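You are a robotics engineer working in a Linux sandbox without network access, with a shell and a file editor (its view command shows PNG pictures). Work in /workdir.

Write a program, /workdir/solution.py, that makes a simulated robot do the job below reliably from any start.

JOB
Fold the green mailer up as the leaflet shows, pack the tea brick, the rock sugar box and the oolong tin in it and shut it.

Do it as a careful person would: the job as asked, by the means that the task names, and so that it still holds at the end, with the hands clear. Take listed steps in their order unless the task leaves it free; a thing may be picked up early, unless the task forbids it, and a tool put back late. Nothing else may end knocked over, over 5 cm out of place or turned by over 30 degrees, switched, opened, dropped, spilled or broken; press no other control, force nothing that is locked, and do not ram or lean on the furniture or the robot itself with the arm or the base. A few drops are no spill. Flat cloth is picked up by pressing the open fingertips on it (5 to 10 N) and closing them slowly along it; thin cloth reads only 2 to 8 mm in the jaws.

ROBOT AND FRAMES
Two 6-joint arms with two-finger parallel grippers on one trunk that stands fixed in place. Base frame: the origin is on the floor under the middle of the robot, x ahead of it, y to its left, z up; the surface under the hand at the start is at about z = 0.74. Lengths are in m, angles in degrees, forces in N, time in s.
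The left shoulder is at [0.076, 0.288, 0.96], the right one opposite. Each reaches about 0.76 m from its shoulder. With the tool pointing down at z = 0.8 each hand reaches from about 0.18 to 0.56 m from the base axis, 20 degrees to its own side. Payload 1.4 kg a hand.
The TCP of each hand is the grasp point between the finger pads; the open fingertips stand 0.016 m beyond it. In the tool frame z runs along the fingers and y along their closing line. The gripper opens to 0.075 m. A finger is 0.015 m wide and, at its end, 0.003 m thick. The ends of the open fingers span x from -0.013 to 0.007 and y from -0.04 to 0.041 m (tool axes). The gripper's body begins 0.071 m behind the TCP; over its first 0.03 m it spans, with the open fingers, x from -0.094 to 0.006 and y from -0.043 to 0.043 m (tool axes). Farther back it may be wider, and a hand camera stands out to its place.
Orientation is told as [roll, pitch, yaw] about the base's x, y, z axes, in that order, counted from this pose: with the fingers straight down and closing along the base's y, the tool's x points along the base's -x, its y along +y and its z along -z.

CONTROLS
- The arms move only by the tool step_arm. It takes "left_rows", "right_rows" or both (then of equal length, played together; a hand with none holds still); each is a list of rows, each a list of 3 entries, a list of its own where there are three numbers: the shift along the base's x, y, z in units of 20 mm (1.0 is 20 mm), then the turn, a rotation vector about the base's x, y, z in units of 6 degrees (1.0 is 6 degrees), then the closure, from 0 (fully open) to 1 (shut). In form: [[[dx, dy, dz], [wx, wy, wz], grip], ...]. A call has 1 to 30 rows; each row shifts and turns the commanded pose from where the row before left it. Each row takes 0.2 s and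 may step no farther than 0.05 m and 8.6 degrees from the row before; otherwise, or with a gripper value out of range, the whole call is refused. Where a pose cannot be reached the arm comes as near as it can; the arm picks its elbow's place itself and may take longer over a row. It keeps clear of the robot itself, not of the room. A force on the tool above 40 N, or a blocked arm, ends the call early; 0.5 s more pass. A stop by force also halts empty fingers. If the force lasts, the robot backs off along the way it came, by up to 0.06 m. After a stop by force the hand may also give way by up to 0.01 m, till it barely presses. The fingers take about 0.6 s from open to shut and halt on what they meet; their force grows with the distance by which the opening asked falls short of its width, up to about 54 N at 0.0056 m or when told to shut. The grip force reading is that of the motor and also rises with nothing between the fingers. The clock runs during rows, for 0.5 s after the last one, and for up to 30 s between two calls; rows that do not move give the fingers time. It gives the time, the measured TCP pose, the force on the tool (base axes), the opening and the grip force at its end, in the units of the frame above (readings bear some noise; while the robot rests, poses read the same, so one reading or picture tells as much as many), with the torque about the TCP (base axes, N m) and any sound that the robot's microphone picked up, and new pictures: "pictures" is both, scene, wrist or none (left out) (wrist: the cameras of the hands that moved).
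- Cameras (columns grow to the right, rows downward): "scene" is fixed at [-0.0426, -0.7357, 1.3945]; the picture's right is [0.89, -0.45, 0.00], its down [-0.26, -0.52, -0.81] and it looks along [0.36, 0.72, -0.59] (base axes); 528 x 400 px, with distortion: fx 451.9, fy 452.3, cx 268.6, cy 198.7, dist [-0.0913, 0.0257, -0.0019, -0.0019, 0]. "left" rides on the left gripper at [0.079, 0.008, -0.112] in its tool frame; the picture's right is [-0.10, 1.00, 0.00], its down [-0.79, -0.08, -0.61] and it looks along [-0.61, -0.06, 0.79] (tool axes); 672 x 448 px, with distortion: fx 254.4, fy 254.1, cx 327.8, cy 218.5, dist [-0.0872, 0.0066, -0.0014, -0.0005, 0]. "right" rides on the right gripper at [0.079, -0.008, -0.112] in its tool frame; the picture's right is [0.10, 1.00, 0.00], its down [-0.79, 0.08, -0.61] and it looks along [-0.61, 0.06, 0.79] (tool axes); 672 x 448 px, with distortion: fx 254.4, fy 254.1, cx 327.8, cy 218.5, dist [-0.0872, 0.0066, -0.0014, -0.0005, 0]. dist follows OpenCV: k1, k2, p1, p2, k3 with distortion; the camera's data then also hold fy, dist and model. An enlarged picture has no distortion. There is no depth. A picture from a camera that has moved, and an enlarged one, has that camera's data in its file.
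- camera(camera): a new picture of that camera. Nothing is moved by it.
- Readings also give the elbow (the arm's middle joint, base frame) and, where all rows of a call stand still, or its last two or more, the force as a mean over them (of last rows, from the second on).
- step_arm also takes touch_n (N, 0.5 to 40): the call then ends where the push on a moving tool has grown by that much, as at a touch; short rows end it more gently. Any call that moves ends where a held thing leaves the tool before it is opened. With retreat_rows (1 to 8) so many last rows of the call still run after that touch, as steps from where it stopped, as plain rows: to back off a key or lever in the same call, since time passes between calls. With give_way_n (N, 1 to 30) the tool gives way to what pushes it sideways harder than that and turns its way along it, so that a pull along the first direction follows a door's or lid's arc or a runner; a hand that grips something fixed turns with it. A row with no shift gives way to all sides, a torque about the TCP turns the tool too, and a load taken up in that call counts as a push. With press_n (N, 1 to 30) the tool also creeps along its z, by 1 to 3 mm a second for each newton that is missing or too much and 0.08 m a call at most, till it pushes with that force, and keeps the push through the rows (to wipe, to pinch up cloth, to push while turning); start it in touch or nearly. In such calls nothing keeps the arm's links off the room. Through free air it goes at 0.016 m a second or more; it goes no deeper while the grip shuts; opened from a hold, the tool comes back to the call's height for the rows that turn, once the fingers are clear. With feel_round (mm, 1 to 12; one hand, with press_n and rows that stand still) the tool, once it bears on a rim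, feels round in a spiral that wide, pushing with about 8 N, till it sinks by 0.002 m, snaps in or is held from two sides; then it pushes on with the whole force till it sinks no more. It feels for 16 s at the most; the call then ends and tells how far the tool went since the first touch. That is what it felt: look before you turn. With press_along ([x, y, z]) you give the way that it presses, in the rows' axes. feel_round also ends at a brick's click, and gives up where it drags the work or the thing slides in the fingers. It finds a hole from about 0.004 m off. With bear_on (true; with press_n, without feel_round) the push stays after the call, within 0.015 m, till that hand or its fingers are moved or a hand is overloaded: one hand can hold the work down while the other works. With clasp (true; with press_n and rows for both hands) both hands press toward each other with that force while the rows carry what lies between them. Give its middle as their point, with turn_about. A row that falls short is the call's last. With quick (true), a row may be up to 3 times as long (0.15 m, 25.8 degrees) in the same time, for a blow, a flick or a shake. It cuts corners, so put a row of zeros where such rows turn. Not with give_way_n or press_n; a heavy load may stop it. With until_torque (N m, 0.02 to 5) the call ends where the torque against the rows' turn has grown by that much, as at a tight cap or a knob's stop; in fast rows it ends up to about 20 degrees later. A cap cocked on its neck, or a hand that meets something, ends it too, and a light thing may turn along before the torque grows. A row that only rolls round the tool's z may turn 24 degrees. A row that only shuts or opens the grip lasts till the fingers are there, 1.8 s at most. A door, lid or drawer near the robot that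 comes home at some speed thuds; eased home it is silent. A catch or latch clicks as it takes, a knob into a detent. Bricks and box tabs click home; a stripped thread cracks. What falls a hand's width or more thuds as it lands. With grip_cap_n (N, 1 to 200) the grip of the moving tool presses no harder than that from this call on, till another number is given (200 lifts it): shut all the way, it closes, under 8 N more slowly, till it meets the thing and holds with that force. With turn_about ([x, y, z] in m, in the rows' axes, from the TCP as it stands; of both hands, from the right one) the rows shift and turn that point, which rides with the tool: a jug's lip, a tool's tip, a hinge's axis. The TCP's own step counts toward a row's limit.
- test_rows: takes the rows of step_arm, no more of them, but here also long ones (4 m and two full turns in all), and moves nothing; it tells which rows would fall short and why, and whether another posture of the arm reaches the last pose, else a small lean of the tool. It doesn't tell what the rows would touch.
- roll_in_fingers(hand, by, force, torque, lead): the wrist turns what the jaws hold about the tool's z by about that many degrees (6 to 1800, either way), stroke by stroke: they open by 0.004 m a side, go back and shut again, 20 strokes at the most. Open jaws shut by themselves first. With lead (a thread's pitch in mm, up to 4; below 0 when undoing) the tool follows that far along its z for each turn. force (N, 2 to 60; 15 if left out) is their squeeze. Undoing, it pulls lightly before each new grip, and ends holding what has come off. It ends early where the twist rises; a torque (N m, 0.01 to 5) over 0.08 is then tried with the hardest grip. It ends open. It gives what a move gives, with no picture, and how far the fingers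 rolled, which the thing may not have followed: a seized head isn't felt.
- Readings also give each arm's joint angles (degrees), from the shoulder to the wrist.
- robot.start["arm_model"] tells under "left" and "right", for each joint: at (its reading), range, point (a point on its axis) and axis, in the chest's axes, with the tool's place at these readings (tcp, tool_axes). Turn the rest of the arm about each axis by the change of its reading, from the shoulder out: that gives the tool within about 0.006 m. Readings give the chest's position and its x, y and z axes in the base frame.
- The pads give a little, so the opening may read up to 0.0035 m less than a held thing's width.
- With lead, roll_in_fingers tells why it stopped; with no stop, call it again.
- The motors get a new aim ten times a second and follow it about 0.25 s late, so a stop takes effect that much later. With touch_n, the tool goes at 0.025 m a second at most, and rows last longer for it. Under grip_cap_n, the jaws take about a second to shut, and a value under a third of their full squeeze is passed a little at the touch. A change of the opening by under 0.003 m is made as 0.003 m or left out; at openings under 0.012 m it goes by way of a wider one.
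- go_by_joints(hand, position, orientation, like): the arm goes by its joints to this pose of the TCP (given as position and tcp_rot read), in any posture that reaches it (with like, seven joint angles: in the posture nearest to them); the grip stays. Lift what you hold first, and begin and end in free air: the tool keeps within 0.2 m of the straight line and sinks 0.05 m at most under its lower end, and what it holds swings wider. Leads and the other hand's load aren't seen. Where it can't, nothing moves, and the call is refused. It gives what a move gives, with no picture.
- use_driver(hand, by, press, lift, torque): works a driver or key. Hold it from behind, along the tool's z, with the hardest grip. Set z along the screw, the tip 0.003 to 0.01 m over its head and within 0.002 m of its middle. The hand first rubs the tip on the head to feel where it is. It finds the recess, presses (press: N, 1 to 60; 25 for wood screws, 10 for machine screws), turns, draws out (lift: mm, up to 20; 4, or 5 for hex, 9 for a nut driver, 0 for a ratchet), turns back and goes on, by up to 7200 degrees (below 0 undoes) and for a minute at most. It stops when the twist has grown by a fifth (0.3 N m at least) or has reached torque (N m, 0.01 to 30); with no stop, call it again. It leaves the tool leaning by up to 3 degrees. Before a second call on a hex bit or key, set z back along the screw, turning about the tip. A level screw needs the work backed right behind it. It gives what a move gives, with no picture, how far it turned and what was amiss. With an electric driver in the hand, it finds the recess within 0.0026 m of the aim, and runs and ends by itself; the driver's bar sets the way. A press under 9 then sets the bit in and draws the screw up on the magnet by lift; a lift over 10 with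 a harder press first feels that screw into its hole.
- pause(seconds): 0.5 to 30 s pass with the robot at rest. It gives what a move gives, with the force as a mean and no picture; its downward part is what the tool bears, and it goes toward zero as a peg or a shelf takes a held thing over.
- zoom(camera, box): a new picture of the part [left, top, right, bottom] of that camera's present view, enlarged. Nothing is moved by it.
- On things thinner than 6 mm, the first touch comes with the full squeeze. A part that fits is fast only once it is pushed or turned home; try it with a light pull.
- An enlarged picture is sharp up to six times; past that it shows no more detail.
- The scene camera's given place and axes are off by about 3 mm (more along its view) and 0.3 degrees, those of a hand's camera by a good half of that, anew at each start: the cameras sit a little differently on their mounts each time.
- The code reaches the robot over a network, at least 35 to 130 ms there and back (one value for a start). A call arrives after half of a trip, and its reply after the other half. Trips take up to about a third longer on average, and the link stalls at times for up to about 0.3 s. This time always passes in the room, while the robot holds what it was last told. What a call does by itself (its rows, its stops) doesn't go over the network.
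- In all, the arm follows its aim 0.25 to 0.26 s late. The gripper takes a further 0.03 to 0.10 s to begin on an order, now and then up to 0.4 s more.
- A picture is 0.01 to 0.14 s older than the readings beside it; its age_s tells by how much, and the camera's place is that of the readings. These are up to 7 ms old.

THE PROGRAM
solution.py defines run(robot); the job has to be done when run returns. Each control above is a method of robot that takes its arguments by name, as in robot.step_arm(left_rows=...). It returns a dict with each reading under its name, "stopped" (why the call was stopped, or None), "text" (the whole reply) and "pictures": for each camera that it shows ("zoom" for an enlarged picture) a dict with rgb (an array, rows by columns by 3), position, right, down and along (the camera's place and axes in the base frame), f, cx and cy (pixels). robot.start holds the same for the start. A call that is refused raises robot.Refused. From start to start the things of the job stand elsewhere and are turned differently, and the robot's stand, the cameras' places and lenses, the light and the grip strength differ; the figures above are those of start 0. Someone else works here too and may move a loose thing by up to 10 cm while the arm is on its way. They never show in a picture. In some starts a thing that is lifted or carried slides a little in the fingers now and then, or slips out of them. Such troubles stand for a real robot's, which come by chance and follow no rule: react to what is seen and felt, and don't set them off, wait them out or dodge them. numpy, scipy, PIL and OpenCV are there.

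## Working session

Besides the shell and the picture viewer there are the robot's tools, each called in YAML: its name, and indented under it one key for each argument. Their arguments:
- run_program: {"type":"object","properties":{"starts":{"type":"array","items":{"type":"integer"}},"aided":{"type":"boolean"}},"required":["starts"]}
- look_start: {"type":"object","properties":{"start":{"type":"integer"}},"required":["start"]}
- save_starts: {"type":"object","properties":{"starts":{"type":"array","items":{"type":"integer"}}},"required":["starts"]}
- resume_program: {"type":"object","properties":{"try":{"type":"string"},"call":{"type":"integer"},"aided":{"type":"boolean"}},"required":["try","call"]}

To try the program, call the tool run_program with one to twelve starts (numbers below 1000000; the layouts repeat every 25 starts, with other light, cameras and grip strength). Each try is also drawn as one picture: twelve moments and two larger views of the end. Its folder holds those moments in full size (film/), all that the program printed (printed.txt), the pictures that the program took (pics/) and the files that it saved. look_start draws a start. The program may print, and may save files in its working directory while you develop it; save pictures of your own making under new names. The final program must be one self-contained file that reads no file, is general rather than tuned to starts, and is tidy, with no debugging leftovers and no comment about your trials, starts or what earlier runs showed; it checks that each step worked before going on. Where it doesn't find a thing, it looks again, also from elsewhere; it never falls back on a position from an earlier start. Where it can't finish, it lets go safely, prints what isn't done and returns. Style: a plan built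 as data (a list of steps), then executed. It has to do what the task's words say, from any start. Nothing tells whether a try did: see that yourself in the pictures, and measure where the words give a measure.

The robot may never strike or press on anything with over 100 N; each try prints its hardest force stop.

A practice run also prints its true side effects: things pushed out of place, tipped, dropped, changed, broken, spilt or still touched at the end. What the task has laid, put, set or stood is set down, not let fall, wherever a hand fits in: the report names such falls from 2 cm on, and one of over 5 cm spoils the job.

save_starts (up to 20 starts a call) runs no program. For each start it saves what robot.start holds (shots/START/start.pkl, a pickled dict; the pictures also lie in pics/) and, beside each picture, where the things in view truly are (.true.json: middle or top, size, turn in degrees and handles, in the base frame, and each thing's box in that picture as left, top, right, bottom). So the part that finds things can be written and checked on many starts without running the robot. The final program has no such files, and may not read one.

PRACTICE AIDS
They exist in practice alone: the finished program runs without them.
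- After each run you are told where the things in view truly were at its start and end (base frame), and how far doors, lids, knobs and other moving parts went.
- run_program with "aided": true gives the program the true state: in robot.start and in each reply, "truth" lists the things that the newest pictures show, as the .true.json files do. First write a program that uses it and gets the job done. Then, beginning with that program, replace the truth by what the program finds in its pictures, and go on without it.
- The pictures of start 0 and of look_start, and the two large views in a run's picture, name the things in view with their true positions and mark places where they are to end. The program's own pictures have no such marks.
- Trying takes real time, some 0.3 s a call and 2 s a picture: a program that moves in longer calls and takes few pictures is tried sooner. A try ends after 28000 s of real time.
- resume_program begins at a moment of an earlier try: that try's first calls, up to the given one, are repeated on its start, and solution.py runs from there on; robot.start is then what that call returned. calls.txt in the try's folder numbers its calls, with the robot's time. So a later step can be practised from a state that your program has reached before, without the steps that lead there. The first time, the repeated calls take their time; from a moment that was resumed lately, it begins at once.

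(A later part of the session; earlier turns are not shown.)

View /workdir/view/a.png

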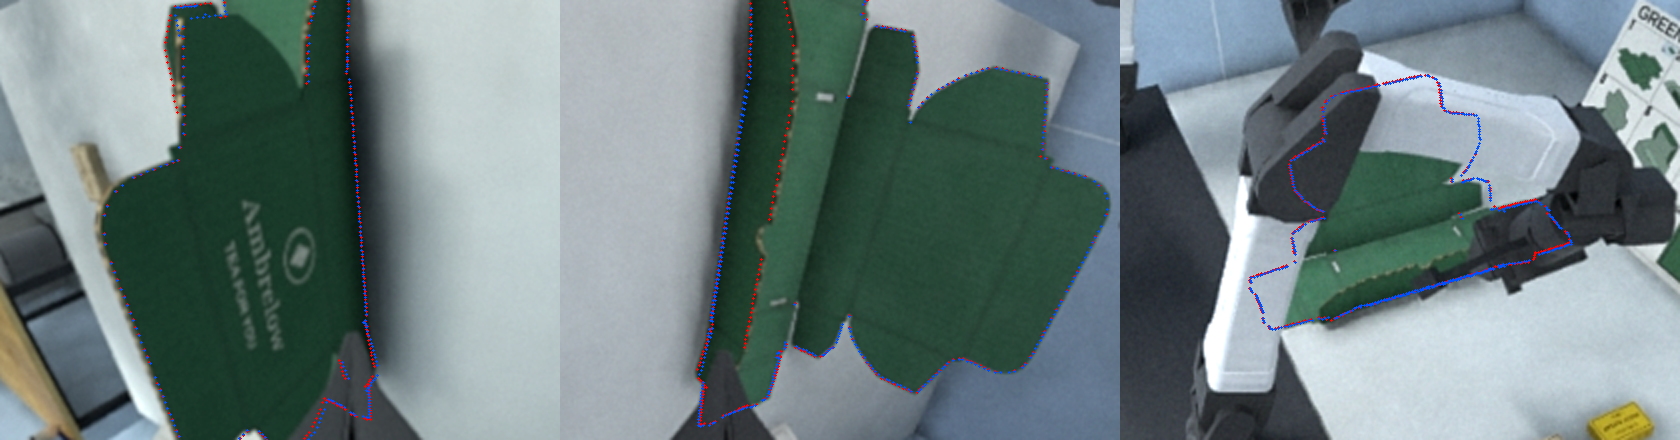

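```bash
cd /workdir && wc -l src/*.py
```

```text
  148 src/a_geom.py
  276 src/b_rig.py
  279 src/c_box.py
   85 src/d_look.py
   81 src/d_things.py
  113 src/e_job.py
  191 src/e_things.py
   67 src/f_lay.py
  172 src/g_walls.py
  229 src/h_sides.py
   23 src/i_pack.py
  220 src/j_close.py
   63 src/z_plan.py
 1947 total
```

```bash
cd /workdir && cat src/a_geom.py src/b_rig.py
```

```text
"""Fold the green mailer, pack the tea brick, the rock sugar box and the oolong tin, and shut it.

Lengths are in mm, angles in degrees, forces in N. A pose is a 4 x 4 matrix in the base frame.
"""
import copy
from collections import namedtuple
from itertools import product

import cv2
import numpy as np
from scipy import ndimage
from scipy.optimize import least_squares
from scipy.spatial import ConvexHull, cKDTree

TABLE = 740.0
HANDS = ("left", "right")
SIDE = {"left": 1, "right": -1}


class Trouble(Exception):
    """A step did not come out as it should."""


# ---------------------------------------------------------------- geometry

DOWN = np.diag([-1.0, 1.0, -1.0])


def turn(vector):
    return cv2.Rodrigues(np.radians(np.asarray(vector, float)))[0]


def turn_of(R):
    skew = np.array([R[2, 1] - R[1, 2], R[0, 2] - R[2, 0], R[1, 0] - R[0, 1]]) / 2
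    sine, cosine = np.linalg.norm(skew), (np.trace(R) - 1) / 2
    if cosine < -0.99:
        return np.degrees(cv2.Rodrigues(np.ascontiguousarray(R))[0].ravel())
    return np.degrees(skew * np.arctan2(sine, cosine) / max(sine, 1e-12))


def rx(angle):
    return turn([angle, 0, 0])


def ry(angle):
    return turn([0, angle, 0])


def rz(angle):
    return turn([0, 0, angle])


def sin(angle):
    return np.sin(np.radians(angle))


def cos(angle):
    return np.cos(np.radians(angle))


def heading(vector):
    return np.degrees(np.arctan2(vector[1], vector[0]))


def wrap(angle, period=360):
    return (angle + period / 2) % period - period / 2


def pose(position=(0, 0, 0), R=np.eye(3)):
    T = np.eye(4)
    T[:3, :3], T[:3, 3] = R, position
    return T


def inverse(T):
    return pose(-T[:3, :3].T @ T[:3, 3], T[:3, :3].T)


def apply(T, points):
    return np.asarray(points, float) @ T[:3, :3].T + T[:3, 3]


def about(point, R):
    """The motion that turns by R round the point."""
    return pose(point - R @ point, R)


def blend(A, B, share):
    R = turn(share * turn_of(B[:3, :3] @ A[:3, :3].T)) @ A[:3, :3]
    return pose(A[:3, 3] + share * (B[:3, 3] - A[:3, 3]), R)


def gap(A, B):
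    """Distance and angle between two poses."""
    return np.linalg.norm(A[:3, 3] - B[:3, 3]), np.linalg.norm(turn_of(A[:3, :3] @ B[:3, :3].T))


def span(start, end, step):
    return np.linspace(start, end, int(np.ceil(abs(end - start) / step)) + 1)


# ---------------------------------------------------------------- arm kinematics

JOINT_LOW = np.array([-148, -88, 2, -88, 2, -118.0])
JOINT_HIGH = np.array([173, 118, 175, 88, 178, 118.0])
JOINT_SPRING = np.array([80, 80, 80, 10, 10, 10.0])      # N m per radian
JOINT_STICK = np.array([0.08, 0.33, 0.25, 0.2, 0.15, 0.12])  # lag that friction leaves
TIP = pose([-1, 0, 16])                                   # between the fingertips, from the TCP
FULL_OPEN = 75.0


def links(hand, q):
    """Frames of the six joints and of the TCP."""
    s = SIDE[hand]
    frames = [pose([60, 300 * s, 960], rz(-s * q[0]))]
    for step in (pose([20, 0, 0], ry(q[1])), pose([0, 0, 264], ry(q[2] - 90)),
                 pose([245, 0, 60], ry(q[3] - 90)), pose([0, 0, -74], rx(s * (q[4] - 90))),
                 pose(R=rz(s * q[5])), pose([-44, 0, -166.3], DOWN)):
        frames.append(frames[-1] @ step)
    return frames


def joints_for(hand, tcp):
    """Joint angles for a TCP pose, and the room they leave to the limits (below 0: out of reach)."""
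    s = SIDE[hand]
    wrist = apply(tcp, [-44, 0, -166.3]) - [60, 300 * s, 960]
    swing = heading(wrist)
    M = rz(-swing) @ tcp[:3, :3] @ DOWN
    pitch = heading([M[2, 2], M[0, 2]])
    out = np.hypot(wrist[0], wrist[1]) - 20 + 74 * sin(pitch)
    up = wrist[2] + 74 * cos(pitch)
    upper, fore, reach = 264, np.hypot(245, 60), np.hypot(out, up)
    bend = np.degrees(np.arccos(np.clip((reach ** 2 - upper ** 2 - fore ** 2) / (2 * upper * fore), -1, 1)))
    shoulder = heading([up, out]) - heading([upper + fore * cos(bend), fore * sin(bend)])
    elbow = bend + heading([245, 60])
    q = np.array([-s * swing, shoulder, elbow, pitch + 180 - shoulder - elbow,
                  90 - s * np.degrees(np.arcsin(np.clip(M[1, 2], -1, 1))), s * heading([M[1, 1], M[1, 0]])])
    return q, min((q - JOINT_LOW).min(), (JOINT_HIGH - q).min(), (upper + fore - reach) / 2)


def deflection(hand, q, point, force):
    """How far beyond q the joints must aim for the tool to push with this force at this point."""
    s, frames = SIDE[hand], links(hand, q)
    axes = np.array([F[:3, k] * sign for F, k, sign in zip(frames, (2, 1, 1, 1, 0, 2), (-s, 1, 1, 1, s, s))])
    arms = (point - np.array([F[:3, 3] for F in frames[:6]])) / 1000
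    return np.degrees(np.cross(axes, arms) @ force / JOINT_SPRING)


# ---------------------------------------------------------------- the grippers' shape, from between the fingertips

def slab(*sections):
    """Corners of a convex part, from its cross-sections (z, least x, most x, least y, most y)."""
    return np.array([(x, y, z) for z, x0, x1, y0, y1 in sections for x in (x0, x1) for y in (y0, y1)], float)


def filled(corners):
    points = [a + share * (b - a) for a in corners for b in corners for share in np.linspace(0, 0.5, 5)]
    _, first = np.unique(np.round(np.array(points) / 16), axis=0, return_index=True)
    return np.vstack([corners, np.array(points)[first]])


FINGER = [slab((0, -6, 6, 0, 2.5), (-26, -27, 6, 0, 7), (-53, -49, 7, 0, 15)),
          slab((-53, -49, 7, 0, 15), (-73, -95, 8, 0, 22), (-86, -95, 8, 0, 24))]
PALM = [slab((-86, -99, 9, -43, 43), (-109, -99, 9, -43, 43)), slab((-109, -72, -12, -30, 30), (-215, -72, -12, -30, 30)),
        slab((-120, -12, 105, -22, 22), (-155, -12, 105, -22, 22))]
WRIST = slab((-29, 0, 86, -29, 29), (29, 0, 86, -29, 29))     # the fifth joint's motor, in that joint's frame
FINGER_POINTS, PALM_POINTS, WRIST_POINTS = (np.vstack([filled(part) for part in parts]) for parts in (FINGER, PALM, [WRIST]))
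FACES = [np.unique(ConvexHull(part).equations.round(6), axis=0) for part in FINGER + PALM + [WRIST]]
CAMERA_PLACE, CAMERA_TILT = np.array([80, 0, -128]), 17
CUBE = slab((-1, -1, 1, -1, 1), (1, -1, 1, -1, 1))


def jaws(finger, opening):
    return [(finger + [0, opening / 2, 0]) * [1, s, 1] for s in (1, -1)]


def tool(roll=0, pitch=0, yaw=0):
    """The tool's axes, turned by yaw about the upright, then leant by pitch about y and by roll about x."""
    return rx(roll) @ ry(pitch) @ rz(yaw) @ DOWN


def looking_at(target, axes, distance):
    """The fingertip pose from which the hand's camera has the target in the free part of its picture."""
    sight = np.array([-sin(CAMERA_TILT), 0, cos(CAMERA_TILT)])
    return pose(target - axes @ (CAMERA_PLACE + distance * sight), axes)


# ---------------------------------------------------------------- the arms

OPEN, SHUT = 0.0, 1.0
ROW_LIMIT = (48, 8.3)
# A fingertip pose, the force to exert, the closure, and where along the closing line the force acts.
Way = namedtuple("Way", "tip push grip touch", defaults=((0, 0, 0), None, 0))


def closure(opening):
    return float(np.clip(1 - opening / FULL_OPEN, OPEN, SHUT))


class Hand:
    """One arm. Its poses are the true ones of the point between the fingertips."""

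    def __init__(self, name, reply):
        self.name, self.side = name, SIDE[name]
        self.offset, self.mount = np.zeros(6), np.eye(4)
        self.read(reply)
        self.eye = inverse(self.reading) @ camera_pose(reply["pictures"][name])
        self.restart(self.reading, closure(self.opening))

    def read(self, reply):
        roll, pitch, yaw = reply[self.name + "_tcp_rot"]
        self.reading = pose(1000 * np.array(reply[self.name + "_position"]), rz(yaw) @ ry(pitch) @ rx(roll) @ DOWN)
        self.q = joints_for(self.name, self.reading)[0]
        self.opening = 1000 * reply[self.name + "_gripper_width"]

    def restart(self, command, grip):
        """Go on from where the arm stands."""
        self.command, self.way = command, Way(self.tip, np.zeros(3), grip)
        self.goal, self.lean, self.trim = self.q + self.offset, np.zeros(6), np.zeros(3)

    @property
    def aim(self):
        return self.way.tip

    @property
    def tip(self):
        return self.tip_at(self.q + self.offset)

    def tip_at(self, q):
        return links(self.name, q)[-1] @ TIP

    def joints(self, tip):
        return joints_for(self.name, tip @ inverse(TIP))[0]

    def room(self, tip):
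        """How far the arm is from its limits, and its wrist from the robot's body, at this pose."""
        wrist = apply(tip, [-43, 0, -182])
        return min(joints_for(self.name, tip @ inverse(TIP))[1],
                   max(wrist[0] - 205, abs(wrist[1]) - 330) / 3)

    def reaches(self, tips):
        """Whether none of these poses is out of reach, or farther out than the present one."""
        return min(map(self.room, tips)) >= min(0, self.room(self.aim) - 1)

    def points(self, tip, opening=None):
        """Points all over the gripper."""
        opening = self.opening if opening is None else opening
        return np.vstack([apply(tip, np.vstack(jaws(FINGER_POINTS, opening) + [PALM_POINTS])), apply(self.wrist(tip), WRIST_POINTS)])

    def wrist(self, tip):
        return links(self.name, self.joints(tip))[4]

    def margin(self, tip, opening, points):
        """How far the nearest of these points is outside the gripper and the wrist, at least."""
        palm, wrist = apply(inverse(tip), points), apply(inverse(self.wrist(tip)), points)
        jaw = np.c_[palm[:, 0], abs(palm[:, 1]) - opening / 2, palm[:, 2]]
        return min((local @ faces[:, :3].T + faces[:, 3]).max(1).min(initial=99)
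                   for local, faces in zip([jaw, jaw, palm, palm, palm, wrist], FACES))

    def parts(self):
        """Corners of the convex parts of the gripper, and of the arm behind it."""
        frames = links(self.name, self.q + self.offset)
        gripper = [jaw for part in FINGER for jaw in jaws(part, self.opening)] + PALM
        arm = [np.vstack([apply(F, CUBE * 42) for F in frames[k:k + 2]]) for k in (1, 2, 3)]
        return [apply(self.tip, part) for part in gripper] + arm + [apply(frames[4], WRIST)]

    def command_for(self, way):
        """The pose to ask for. It lies beyond the way by what friction and the push take from the soft joints."""
        q = self.joints(pose(self.trim) @ way.tip)
        self.lean = np.clip(self.lean + (q - self.goal) / 0.1, -1, 1)
        self.goal, self.way = q, way
        bent = deflection(self.name, q, apply(way.tip, [0, way.touch, 0]), way.push)
        return links(self.name, q - self.offset + self.lean * JOINT_STICK + bent)[-1]

    def complete(self, ways):
        """The ways with every push and grip filled in, after the present one."""
        out = [self.way]
        for way in ways if isinstance(ways, list) else [ways]:
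            way = way if isinstance(way, Way) else Way(way)
            out.append(way._replace(push=np.array(way.push, float), grip=out[-1].grip if way.grip is None else way.grip))
        return out


class Rig:
    """Both arms and the cameras."""

    def __init__(self, robot):
        self.robot = robot
        self.left, self.right = self.hands = [Hand(name, robot.start) for name in HANDS]
        self.obstacles = np.zeros((0, 3))
        self.clicks = 0

    def other(self, hand):
        return self.right if hand is self.left else self.left

    def note(self, reply):
        for hand in self.hands:
            hand.read(reply)
        self.clicks += str(reply.get("heard")).count("click")

    def move(self, paths, pace=30, rest=0, may_stop=False, **options):
        """Take the hands through their ways in step, pace mm a row. Gives the reason if the robot stopped."""
        paths = {hand: hand.complete(ways) for hand, ways in paths.items()}
        count = max(map(len, paths.values()))
        paths = {hand: ways + ways[-1:] * (count - len(ways)) for hand, ways in paths.items()}
        steps = []
        for k in range(1, count):
            legs = {hand: ways[k - 1:k + 1] for hand, ways in paths.items()}
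            rows = max(max(np.divide(gap(a.tip, b.tip), (pace, 5.5))) + np.linalg.norm(b.push - a.push) / 5
                       for a, b in legs.values())
            for share in np.linspace(0, 1, max(1, int(np.ceil(rows - 0.15))) + 1)[1:]:
                steps.append({hand: Way(blend(a.tip, b.tip, share), a.push + share * (b.push - a.push), b.grip,
                                        b.touch or a.touch) for hand, (a, b) in legs.items()})
        steps += steps[-1:] * rest
        if not all(hand.reaches(step[hand].tip for step in steps) for hand in paths):
            raise Trouble("a pose is out of reach")
        rows, last = [], {hand: hand.command for hand in paths}
        for step in steps:
            commands = {hand: hand.command_for(way) for hand, way in step.items()}
            parts = int(max(max(np.divide(gap(last[hand], commands[hand]), ROW_LIMIT)) for hand in paths)) + 1
            rows += [{hand: (blend(last[hand], commands[hand], (k + 1) / parts), step[hand].grip) for hand in paths}
                     for k in range(parts)]
            last = commands
        for first in range(0, len(rows), 30):
            stop = self.send(rows[first:first + 30], options)
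            if stop and not may_stop:
                raise Trouble(f"the arm stopped: {stop}")
            if stop:
                return stop
        return None

    def send(self, rows, options):
        """Play rows of commanded poses and closures. Gives the reason if they didn't run to their end."""
        steps = {}
        for hand in rows[0]:
            poses = [hand.command] + [row[hand][0] for row in rows]
            steps[hand.name + "_rows"] = [[((b - a)[:3, 3] / 20).tolist(), (turn_of(b[:3, :3] @ a[:3, :3].T) / 6).tolist(),
                                           float(row[hand][1])] for a, b, row in zip(poses, poses[1:], rows)]
        try:
            reply = self.robot.step_arm(pictures="none", **steps, **options)
        except self.robot.Refused as refusal:
            for hand in rows[0]:
                hand.restart(hand.command, closure(hand.opening))
            return str(refusal)
        self.note(reply)
        stop = reply["stopped"] or next((str(value) for key, value in reply.items() if "reach" in key), None)
        for hand, (command, grip) in rows[-1].items():
            hand.command = command
            if stop:
                hand.restart(hand.reading, grip)
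        return stop

    def refresh(self, hand):
        """The hand, with readings that are up to date."""
        self.note(self.robot.pause(seconds=0.5))
        return hand

    def settle(self, *hands, within=0.9):
        """In free air: take up what the soft joints leave, till the fingertips are at their aim."""
        for _ in range(3):
            off = [hand for hand in hands if gap(hand.tip, hand.aim)[0] > within]
            if not off:
                return
            for hand in off:
                hand.trim = np.clip(hand.trim + 0.8 * (hand.aim - hand.tip)[:3, 3], -6, 6)
            self.move({hand: hand.aim for hand in off}, rest=1)

    def set_grip(self, hand, grip, cap=200):
        rows = int(np.ceil(abs(grip - hand.way.grip) * (3 if cap == 200 else 5)))
        return self.move({hand: hand.way._replace(grip=grip)}, rest=rows, may_stop=True, grip_cap_n=cap)

    def travel(self, hand, goal, grip=None, load=np.zeros((0, 3))):
        """Go through free air: up, across and down, no higher than it takes to keep clear of everything."""
        if hand.room(goal) < 0:
            raise Trouble("a pose is out of reach")
        other = self.other(hand)
        things = cKDTree(np.vstack([self.obstacles, other.points(other.tip)]))
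        opening = max(hand.opening, 0 if grip is None else FULL_OPEN * (1 - grip))

        def clearance(tip):
            points = np.vstack([hand.points(tip, opening), apply(tip, load)])
            apart = np.linalg.norm(apply(tip, [-43, 0, -140]) - apply(other.aim, [-43, 0, -140])) - 125
            return min(things.query(points, distance_upper_bound=60)[0].min(), points[:, 2].min() - TABLE, apart)

        def raised(tip, level):
            choices = [pose([*tip[:2, 3], level], ry(pitch) @ tip[:3, :3]) for pitch in (0, -15, -30, -45)]
            return tip if tip[2, 3] >= level else next((high for high in choices if hand.room(high) > 5), choices[0])

        needed = np.array([clearance(hand.aim) - 4, 28, clearance(goal) - 4]).clip(max=28)
        routes = []
        for level in TABLE + np.array([0, 50, 90, 140, 200, 260, 310]):
            a, b = raised(hand.aim, level), raised(goal, level)
            qa, qb = hand.joints(a), hand.joints(b)
            across = [hand.tip_at(qa + s * (qb - qa)) for s in span(0, 1, 4 / (abs(qb - qa).max() + 4))]
            legs = [[blend(p, q, s) for s in span(0, 1, 25 / (gap(p, q)[0] + 25))] for p, q in ((hand.aim, a), (b, goal))]
            if not hand.reaches(across + legs[0] + legs[1]):
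                continue
            shares = np.linspace(0, 1, len(across))
            wanted = np.minimum(28, np.minimum(needed[0] + 120 * shares, needed[2] + 120 * shares[::-1]))
            spare = min(min(clearance(tip) - need for tip, need in zip(across, wanted)),
                        *(clearance(tip) - need for leg, need in zip(legs, needed[::2]) for tip in leg))
            routes.append((min(spare, 0), -level, [a, a] + across[1:] + [b, goal]))
            if spare >= 0:
                break
        if not routes or max(routes)[0] < -14:
            raise Trouble(f"the {hand.name} hand has no free way")
        route = max(routes)[2]
        self.move({hand: [route[0]] + [Way(tip, grip=grip) for tip in route[1:]]}, pace=36, rest=1,
                  **({} if grip is None else {"grip_cap_n": 200}))

    def view(self, hand=None, doubt=(1.5, 0.3)):
        """A picture from this hand's camera, or from the scene camera, with the arms in it masked."""
        camera = hand.name if hand else "scene"
        picture = self.robot.camera(camera=camera)["pictures"][camera]
        where = camera_pose(picture)
        if hand:
            hand.q = joints_for(hand.name, where @ inverse(hand.eye))[0]
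            where = hand.tip @ inverse(TIP) @ hand.eye @ hand.mount
        view = View(picture, where, doubt if hand else (4, 0.3))
        for arm in self.hands:
            view.hide(arm.parts()[:5] if arm is hand else arm.parts())
        return view
```

```bash
cd /workdir && cat src/c_box.py src/d_look.py
```

```text
# ---------------------------------------------------------------- the mailer
# Its frame: origin under the middle of the base, x to the right side wall, y to the lid.

CARD = 2.7
HALF_LENGTH, HALF_WIDTH, HEIGHT = 98.0, 58.8, 58.4
Panel = namedtuple("Panel", "name parent hinge axis outline")


def cut_panels():
    """The panels of the flat blank. In an outline, the edge that leaves a corner (x, y, 0) is a crease."""
    def both_halves(half):
        mirrored = [(-x, y) + tuple(before[2:]) for (x, y, *_), before in zip(half[::-1], half[-2::-1] + [(0, 0, 0)])]
        return half + mirrored

    panels = [
        Panel("base", None, (0, 0), (0, 0), [(98, -59, 0), (98, 58.6, 0), (-98, 58.6, 0), (-98, -59, 0)]),
        Panel("front", "base", (0, -59), (-1, 0),
              both_halves([(0, -107), (7, -109.5), (10.5, -117.6), (95, -117.6, 0), (96, -59, 0)])),
        Panel("back", "base", (0, 58.6), (1, 0), [(96, 58.6, 0), (96, 116.6, 0), (-96, 116.6, 0), (-96, 58.6, 0)]),
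        Panel("lid", "back", (0, 116.6), (1, 0), [(88, 116.6, 0), (88, 231.6, 0), (-88, 231.6, 0), (-88, 116.6, 0)]),
        Panel("flap", "lid", (0, 231.6), (1, 0),
              both_halves([(83.3, 231.6), (83.3, 262), (80, 273), (72, 281.5), (60.5, 284.3), (0, 284.3)])),
    ]
    right_side = [
        Panel("front ear", "front", (96, 0), (0, -1),
              [(96, -116), (125.5, -114), (150.6, -99.5), (150.6, -66), (147, -63), (96, -62.5, 0)]),
        Panel("back ear", "back", (96, 0), (0, -1),
              [(96, 62.5), (147, 63), (150.8, 66), (150.8, 99), (126.5, 113), (96, 115, 0)]),
        Panel("wall", "base", (98, 0), (0, -1), [(98, -60.5), (156.6, -60.5, 0), (156.6, 60.5), (98, 60.5, 0)]),
        Panel("top", "wall", (156.6, 0), (0, -1), [(156.6, -57), (163, -56.6, 0), (163, 56.6), (156.6, 57, 0)]),
        Panel("inner", "top", (163, 0), (0, -1),
              [(163, -56.6), (220.7, -53.3), (220.7, -42), (224.3, -40), (224.3, -23), (220.7, -21), (220.7, 21),
               (224.3, 23), (224.3, 40), (220.7, 42), (220.7, 53.3), (163, 56.6, 0)]),
        Panel("wing", "lid", (88, 0), (0, -1),
              [(88, 118), (93.8, 120.3), (105.5, 126), (113, 131.7), (127, 149), (137.3, 168.3), (137.3, 208.3),
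               (88, 225.7, 0)]),
    ]
    shared = {p.name for p in panels}
    for side, s in (("right", 1), ("left", -1)):
        for p in right_side:
            panels.append(Panel(f"{side} {p.name}", p.parent if p.parent in shared else f"{side} {p.parent}",
                                (s * p.hinge[0], 0), (0, -s), [(s * c[0],) + c[1:] for c in p.outline]))
    return panels


PANELS = cut_panels()
INDEX = {p.name: i for i, p in enumerate(PANELS)}
MAP_CORNER = np.array([-240, -130])


def chart_panels():
    """A 1 mm map of the blank (panel number + 1), points along all edges, and which crease moves which panel."""
    chart = np.zeros((430, 480), np.uint8)
    moves = np.zeros((len(PANELS), len(PANELS)))
    edges = []
    for i, p in enumerate(PANELS):
        corners = np.array([c[:2] for c in p.outline], float)
        cv2.fillPoly(chart, [np.round((corners - MAP_CORNER) * 8).astype(np.int32)], i + 1, shift=3)
        if p.parent:
            moves[i] = moves[INDEX[p.parent]]
            moves[i, i] = 1
        winding = np.sign(cv2.contourArea(corners.astype(np.float32), True))
        for corner, a, b in zip(p.outline, corners, np.roll(corners, -1, 0)):
            length = np.linalg.norm(b - a)
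            for d in np.arange(3, length - 2, 4) if length > 9 else ():
                along = (b - a) / length
                edges.append([i, len(corner) == 2, *(a + d * along), winding * along[1], -winding * along[0]])
    return chart, moves, np.array(edges)


CHART, MOVES, EDGES = chart_panels()
EDGE_PANEL, EDGE_IS_CUT = EDGES[:, 0].astype(int), EDGES[:, 1] > 0


def panel_at(points):
    """The number of the panel at these points of the flat blank, -1 beside it."""
    cell = np.round(np.clip(points[..., :2] - MAP_CORNER, 0, [479, 429])).astype(int)
    return CHART[cell[..., 1], cell[..., 0]].astype(int) - 1


class Mailer:
    """Where the mailer lies and how far each crease is folded."""

    def __init__(self, where):
        self.pose = where
        self.angles = np.zeros(len(PANELS))
        self.locked = set()

    def __getitem__(self, name):
        return self.angles[INDEX[name]]

    def __setitem__(self, name, angle):
        self.angles[INDEX[name]] = angle

    def folded(self, angles):
        """A copy with these creases at other angles."""
        other = copy.deepcopy(self)
        for name, angle in angles.items():
            other[name] = angle
        return other

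    def lock(self, names):
        """These creases are held square from now on."""
        self.locked |= set(names)
        for name in names:
            self[name] = 90

    def frame(self, name):
        return self.frames()[INDEX[name]]

    @property
    def yaw(self):
        return heading(self.pose[:, 0])

    def level(self):
        """Its frame with the base flat on the table."""
        return pose([*self.pose[:2, 3], TABLE], rz(self.yaw))

    def frames(self):
        """For each panel, the motion from the flat blank to the base frame."""
        out = [self.pose]
        for p, angle in zip(PANELS[1:], self.angles[1:]):
            out.append(out[INDEX[p.parent]] @ about(np.array([*p.hinge, CARD / 2]), turn(angle * np.array([*p.axis, 0]))))
        return np.array(out)

    def cloud(self):
        """Points spread over all of the card."""
        grid = np.mgrid[-224:225:8, -116:285:8].reshape(2, -1).T
        flat = np.vstack([grid[panel_at(grid) >= 0], EDGES[:, 2:4]])
        frames = self.frames()[np.r_[panel_at(flat[:-len(EDGES)]), EDGE_PANEL]]
        return np.einsum("nij,nj->ni", frames[:, :3, :2], flat) + frames[:, :3, 2] * CARD / 2 + frames[:, :3, 3]


# ---------------------------------------------------------------- pictures

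def camera_pose(picture):
    U, _, V = np.linalg.svd(np.array([picture["right"], picture["down"], picture["along"]]).T)
    return pose(np.array(picture["position"]) * 1000, U @ V)


class View:
    """A picture with the place of its camera."""

    def __init__(self, picture, where, doubt):
        self.picture, self.pose, self.doubt = picture, where, doubt
        self.rgb = cv2.GaussianBlur(picture["rgb"].astype(np.float32), (0, 0), 0.7)
        red, green, blue = np.moveaxis(self.rgb, 2, 0)
        self.green = (green - 0.7 * red - 0.3 * blue) / (self.rgb.mean(2) + 12)
        self.blind = np.zeros(red.shape, np.float32)

    def pixels(self, points):
        c, local = self.picture, apply(inverse(self.pose), points)
        depth = np.maximum(local[..., 2], 1.0)
        x, y = local[..., 0] / depth, local[..., 1] / depth
        if c.get("dist") is not None:
            k1, k2, p1, p2, _ = c["dist"]
            r = np.minimum(x * x + y * y, 3.5)
            k = 1 + k1 * r + k2 * r * r
            x, y = x * k + 2 * p1 * x * y + p2 * (r + 2 * x * x), y * k + p1 * (r + 2 * y * y) + 2 * p2 * x * y
        return np.stack([c["f"] * x + c["cx"], c.get("fy", c["f"]) * y + c["cy"]], -1)

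    def undistorted(self, pixels):
        """Where these pixels would lie, from the picture's centre, without the lens's distortion."""
        c = self.picture
        lens = np.array([[c["f"], 0, c["cx"]], [0, c.get("fy", c["f"]), c["cy"]], [0, 0, 1]])
        dist = None if c.get("dist") is None else np.array(c["dist"], float)
        return c["f"] * cv2.undistortPoints(pixels[:, None].astype(float), lens, dist)[:, 0]

    def hide(self, parts):
        """Mask what these convex parts cover."""
        for corners in parts:
            points = (corners[:, None] + np.linspace(0, 0.5, 3)[:, None, None, None] * (corners - corners[:, None])).reshape(-1, 3)
            points = points[apply(inverse(self.pose), points)[:, 2] > 25]
            if len(points):
                outline = cv2.convexHull(np.round(self.pixels(points)).clip(-3000, 3000).astype(np.int32))
                cv2.fillConvexPoly(self.blind, outline, 1)
                cv2.polylines(self.blind, [outline], True, 1, 7)

    def read(self, layer, pixels):
        """The layer's values at a 2-D array of pixels; NaN where the camera can't see."""
        grid = pixels.astype(np.float32)
        values = cv2.remap(layer, grid, None, cv2.INTER_LINEAR)
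        values[cv2.remap(self.blind, grid, None, cv2.INTER_LINEAR, borderValue=1) > 0] = np.nan
        return values


def nearest_card(frames, eye, points):
    """How far along each sight line (1 is at the point) the first card lies; inf where there is none."""
    R, origin = frames[:, :3, :3], frames[:, :3, 3]
    start = np.einsum("pji,pj->pi", R, eye - origin)[:, None]
    ray = (points - eye) @ R
    share = (CARD / 2 - start[..., 2]) / np.where(abs(ray[..., 2]) < 1e-6, 1e-6, ray[..., 2])
    hit = (panel_at(start + share[..., None] * ray) == np.arange(len(frames))[:, None]) & (share > 0)
    return np.where(hit, share, np.inf).min(0)


def green_borders(mailer, view):
    """Where green should end in the view: at the outline, and at cut edges that show their brown inside."""
    frames, eye = mailer.frames(), view.pose[:3, 3]
    R, origin = frames[EDGE_PANEL, :3, :3], frames[EDGE_PANEL, :3, 3]
    middle = np.einsum("nij,nj->ni", R[..., :2], EDGES[:, 2:4]) + R[..., 2] * CARD / 2 + origin
    outward = np.einsum("nij,nj->ni", R[..., :2], EDGES[:, 4:6])
    sight = eye - middle
    distance = np.linalg.norm(sight, axis=1)
    face = R[..., 2] * np.sign((sight * R[..., 2]).sum(1))[:, None]
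    points = middle + face * CARD / 2
    across = np.cross(np.cross(face, outward), sight)
    across *= (np.sign((across * outward).sum(1)) / (np.linalg.norm(across, axis=1) + 1e-9))[:, None]
    pixel = distance / view.picture["f"]
    brown = EDGE_IS_CUT & (-(across * face).sum(1) * CARD > 1.2 * pixel)
    beyond = nearest_card(frames, eye, points + across * (CARD + 2 * pixel)[:, None])
    within = nearest_card(frames, eye, points - outward * 1.5)
    wide = (across * outward).sum(1) > 0.12
    shown = wide & (within > 1 - 2 / distance) & (np.isinf(beyond) | brown & (beyond > 1 + 1.5 / distance))
    shown &= apply(inverse(view.pose), points)[:, 2] > 40
    points, across = points[shown], across[shown]
    at = view.pixels(points)
    along = view.pixels(points + np.cross(face, outward)[shown]) - at
    normal = along[:, ::-1] * [1, -1] / (np.linalg.norm(along, axis=1)[:, None] + 1e-9)
    normal *= np.sign(((view.pixels(points + across) - at) * normal).sum(1))[:, None]
    return points, EDGE_PANEL[shown], at, normal


def border_offsets(view, at, normal, reach):
    """For each expected border: how many pixels further out green really ends, and whether that is found or seen."""
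    steps = np.arange(-reach - 3, reach + 3.1, 0.5)
    profile = view.read(view.green, at[:, None] + steps[:, None] * normal[:, None])
    drop = np.nan_to_num(-ndimage.gaussian_filter1d(profile, 1.6, axis=1, order=1))
    weighed = np.minimum(drop, 0.04 + 0.2 * drop) * (1 - 0.5 * (steps / (reach + 3)) ** 2)
    k, i = 6 + weighed[:, 6:-6].argmax(1), np.arange(len(at))
    before, peak, after = drop[i, k - 1], drop[i, k], drop[i, k + 1]
    offset = steps[k] + np.clip(0.25 * (before - after) / np.minimum(before - 2 * peak + after, -1e-6), -0.5, 0.5)
    found = (peak > 0.015) & (profile[i, k - 4] > GREEN) & (abs(steps[k]) < reach)
    return offset, found, ~np.isnan(profile[:, len(steps) // 2])


GREEN = 0.17
Fit = namedtuple("Fit", "mailer views spread support misfit")


def fit_mailer(guess, views, pose_doubt, angle_doubt, reaches):
    """Move the model, and the cameras within their doubt, till its borders lie on those in the pictures."""
    mailer, views, count = copy.deepcopy(guess), [copy.copy(v) for v in views], len(PANELS)
    doubt = np.concatenate([pose_doubt, angle_doubt] + [np.repeat(v.doubt, 3) for v in views]) + 1e-4
    moved = np.zeros(len(doubt))
    for reach in reaches:
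        frames = mailer.frames()
        axes = np.array([F[:3, :2] @ p.axis for F, p in zip(frames, PANELS)])
        pivots = np.array([apply(F, [*p.hinge, CARD / 2]) for F, p in zip(frames, PANELS)])
        rows, errors, seen = [np.zeros((0, len(doubt)))], [np.zeros(0)], 0
        for k, view in enumerate(views):
            points, panel, at, normal = green_borders(mailer, view)
            if not len(points):
                continue
            offset, found, visible = border_offsets(view, at, normal, reach)
            seen += visible.sum()
            points, panel, at, normal = points[found], panel[found], at[found], normal[found]
            slope = np.stack([((view.pixels(points + d) - at) * normal).sum(1) for d in np.eye(3)], 1)
            J = np.zeros((len(points), len(doubt)))
            J[:, :3], J[:, 3:6] = slope, np.radians(np.cross(points - mailer.pose[:3, 3], slope))
            J[:, 6:6 + count] = np.radians(np.einsum("npi,ni->np", np.cross(axes, points[:, None] - pivots), slope)) * MOVES[panel]
            first = 6 + count + 6 * k
            J[:, first:first + 6] = -np.hstack([slope, np.radians(np.cross(points - view.pose[:3, 3], slope))])
            rows.append(J)
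            errors.append(offset[found])
        J, error, step = np.vstack(rows), np.concatenate(errors), np.zeros(len(doubt))
        for scale in np.geomspace(reach / 2, max(reach / 8, 0.6), 6):
            weight = 1 / (1 + ((error - J @ step) / scale) ** 2) / (2 * scale) ** 2
            normal_matrix = J.T @ (J * weight[:, None]) + np.diag(doubt ** -2)
            step = np.linalg.solve(normal_matrix, J.T @ (weight * error) - moved / doubt ** 2)
        moved += step
        mailer.pose = pose(mailer.pose[:3, 3] + step[:3], turn(step[3:6]) @ mailer.pose[:3, :3])
        mailer.angles += step[6:6 + count]
        for view, d in zip(views, step[6 + count:].reshape(-1, 6)):
            view.pose = pose(view.pose[:3, 3] + d[:3], turn(d[3:]) @ view.pose[:3, :3])
    left = abs(error - J @ step)
    return Fit(mailer, views, np.linalg.inv(normal_matrix), (left < 1.2).sum(), 1 - (left < 1.2).sum() / max(seen, 1))


# ---------------------------------------------------------------- finding the mailer, and the arms' own errors

WIDE, NEAR, FINE = (40, 25, 14, 8, 4, 3), (16, 10, 6, 4, 3), (7, 4, 3)
ON_TABLE = np.array([1, 1, 0, 0, 0, 0.5])
STIFF = np.zeros(len(PANELS))
Sighting = namedtuple("Sighting", "hand q camera seen weight")


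def search_mailer(mailer, views, reach, turn_reach, angle_doubt=STIFF):
    """Try the places on the table where much of the model falls on green, and give the best fit."""
    own = inverse(mailer.level())
    shape = apply(own, mailer.cloud())[::17]
    places = np.array([(x, y, 0) for x in span(-reach, reach, 18) for y in span(-reach, reach, 18)]) + mailer.level()[:3, 3]
    yaws = mailer.yaw + span(-turn_reach, turn_reach, 9)
    scores = np.zeros((len(yaws), len(places)))
    for view in views:
        bright = view.rgb.mean(2) > 0.45 * np.percentile(view.rgb.mean(2), 80)
        layer = cv2.GaussianBlur(np.where(view.green > GREEN, 1, -1.0 * bright).astype(np.float32), (0, 0), 2)
        for k, yaw in enumerate(yaws):
            scores[k] += np.nansum(view.read(layer, view.pixels(places[:, None] + shape @ rz(yaw).T)), 1)
    fits = []
    for k in np.argsort(-scores.max(1))[:10]:
        guess = copy.deepcopy(mailer)
        guess.pose = pose(places[scores[k].argmax()], rz(yaws[k])) @ own @ mailer.pose
        fits.append(fit_mailer(guess, views, 15 * ON_TABLE, angle_doubt, WIDE))
        if fits[-1].misfit < 0.15:
            break
    return max(fits, key=merit)


def merit(fit):
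    return fit.support * (1 - fit.misfit)


def track_mailer(mailer, views, unsure, shift):
    """Fit from the expected state, trying each unsure crease over its range; search if it has been moved."""
    angle_doubt = np.array([0 if p.name in mailer.locked else 1.5 for p in PANELS])
    unsure = {name: limits for name, limits in unsure.items() if name not in mailer.locked}
    mailer = copy.deepcopy(mailer)
    for name, (least, most) in unsure.items():
        mailer[name], angle_doubt[INDEX[name]] = np.clip(mailer[name], least, most), 15
    pose_doubt = shift * ON_TABLE + [0, 0, 0.2, 0.2, 0.2, 0]
    best = fit_mailer(mailer, views, pose_doubt, angle_doubt, WIDE if shift > 8 else NEAR)
    if best.misfit > 0.45:
        best = max(best, search_mailer(mailer, views, 126, 27, angle_doubt), key=merit)
    for name, (least, most) in unsure.items():
        fits = [fit_mailer(best.mailer.folded({name: angle}), views, pose_doubt, angle_doubt, NEAR)
                for angle in span(least, most, 14) if abs(angle - best.mailer[name]) > 6]
        best = max([best] + fits, key=lambda fit: merit(fit) - abs(fit.mailer[name] - mailer[name]) / 4)
    return best


def sight_blank(rig, hand, blank, doubt):
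    """Where the flat blank says that this hand's camera is, or None."""
    view = rig.view(hand, doubt)
    fit = fit_mailer(blank, [view], np.zeros(6), STIFF, WIDE)
    if fit.support < 70 or fit.misfit > 0.4:
        return None
    spread = 4 * fit.spread[-6:, -6:] + np.diag([0.3] * 3 + [0.06] * 3) ** 2
    return Sighting(hand.name, hand.q, hand.eye, inverse(blank.pose) @ fit.views[0].pose,
                    np.linalg.cholesky(np.linalg.inv(spread)).T @ np.kron(np.eye(2), blank.pose[:3, :3]))


def solve_arms(rounds):
    """Joint offsets and camera mounts of both arms, and the blank's place in each round (its pose, the sightings)."""
    def unpack(x):
        arms = {name: (p[:6], pose(p[6:9], turn(p[9:]))) for name, p in zip(HANDS, x[:24].reshape(2, 12))}
        return arms, [blank @ pose([a, b, 0], rz(c)) for (blank, _), (a, b, c) in zip(rounds, x[24:].reshape(-1, 3))]

    def errors(x):
        arms, blanks = unpack(x)
        out = []
        for blank, (_, sightings) in zip(blanks, rounds):
            for s in sightings:
                offset, mount = arms[s.hand]
                camera = inverse(blank) @ links(s.hand, s.q + offset)[-1] @ s.camera @ mount
                out.append(s.weight @ np.r_[(camera - s.seen)[:3, 3], turn_of(camera[:3, :3] @ s.seen[:3, :3].T)])
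        return np.concatenate(out + [x / doubt])

    doubt = np.r_[np.tile(np.repeat([3, 1.2, 0.15], [6, 3, 3]), 2), np.full(3 * len(rounds), 30)]
    rough = least_squares(errors, np.zeros(len(doubt)), x_scale=doubt, max_nfev=4)
    best = least_squares(errors, rough.x, x_scale=doubt, loss="soft_l1", f_scale=2.5, max_nfev=8)
    return *unpack(best.x), np.sqrt(np.mean(best.fun[:-len(doubt)][-6 * len(rounds[-1][1]):] ** 2))
```

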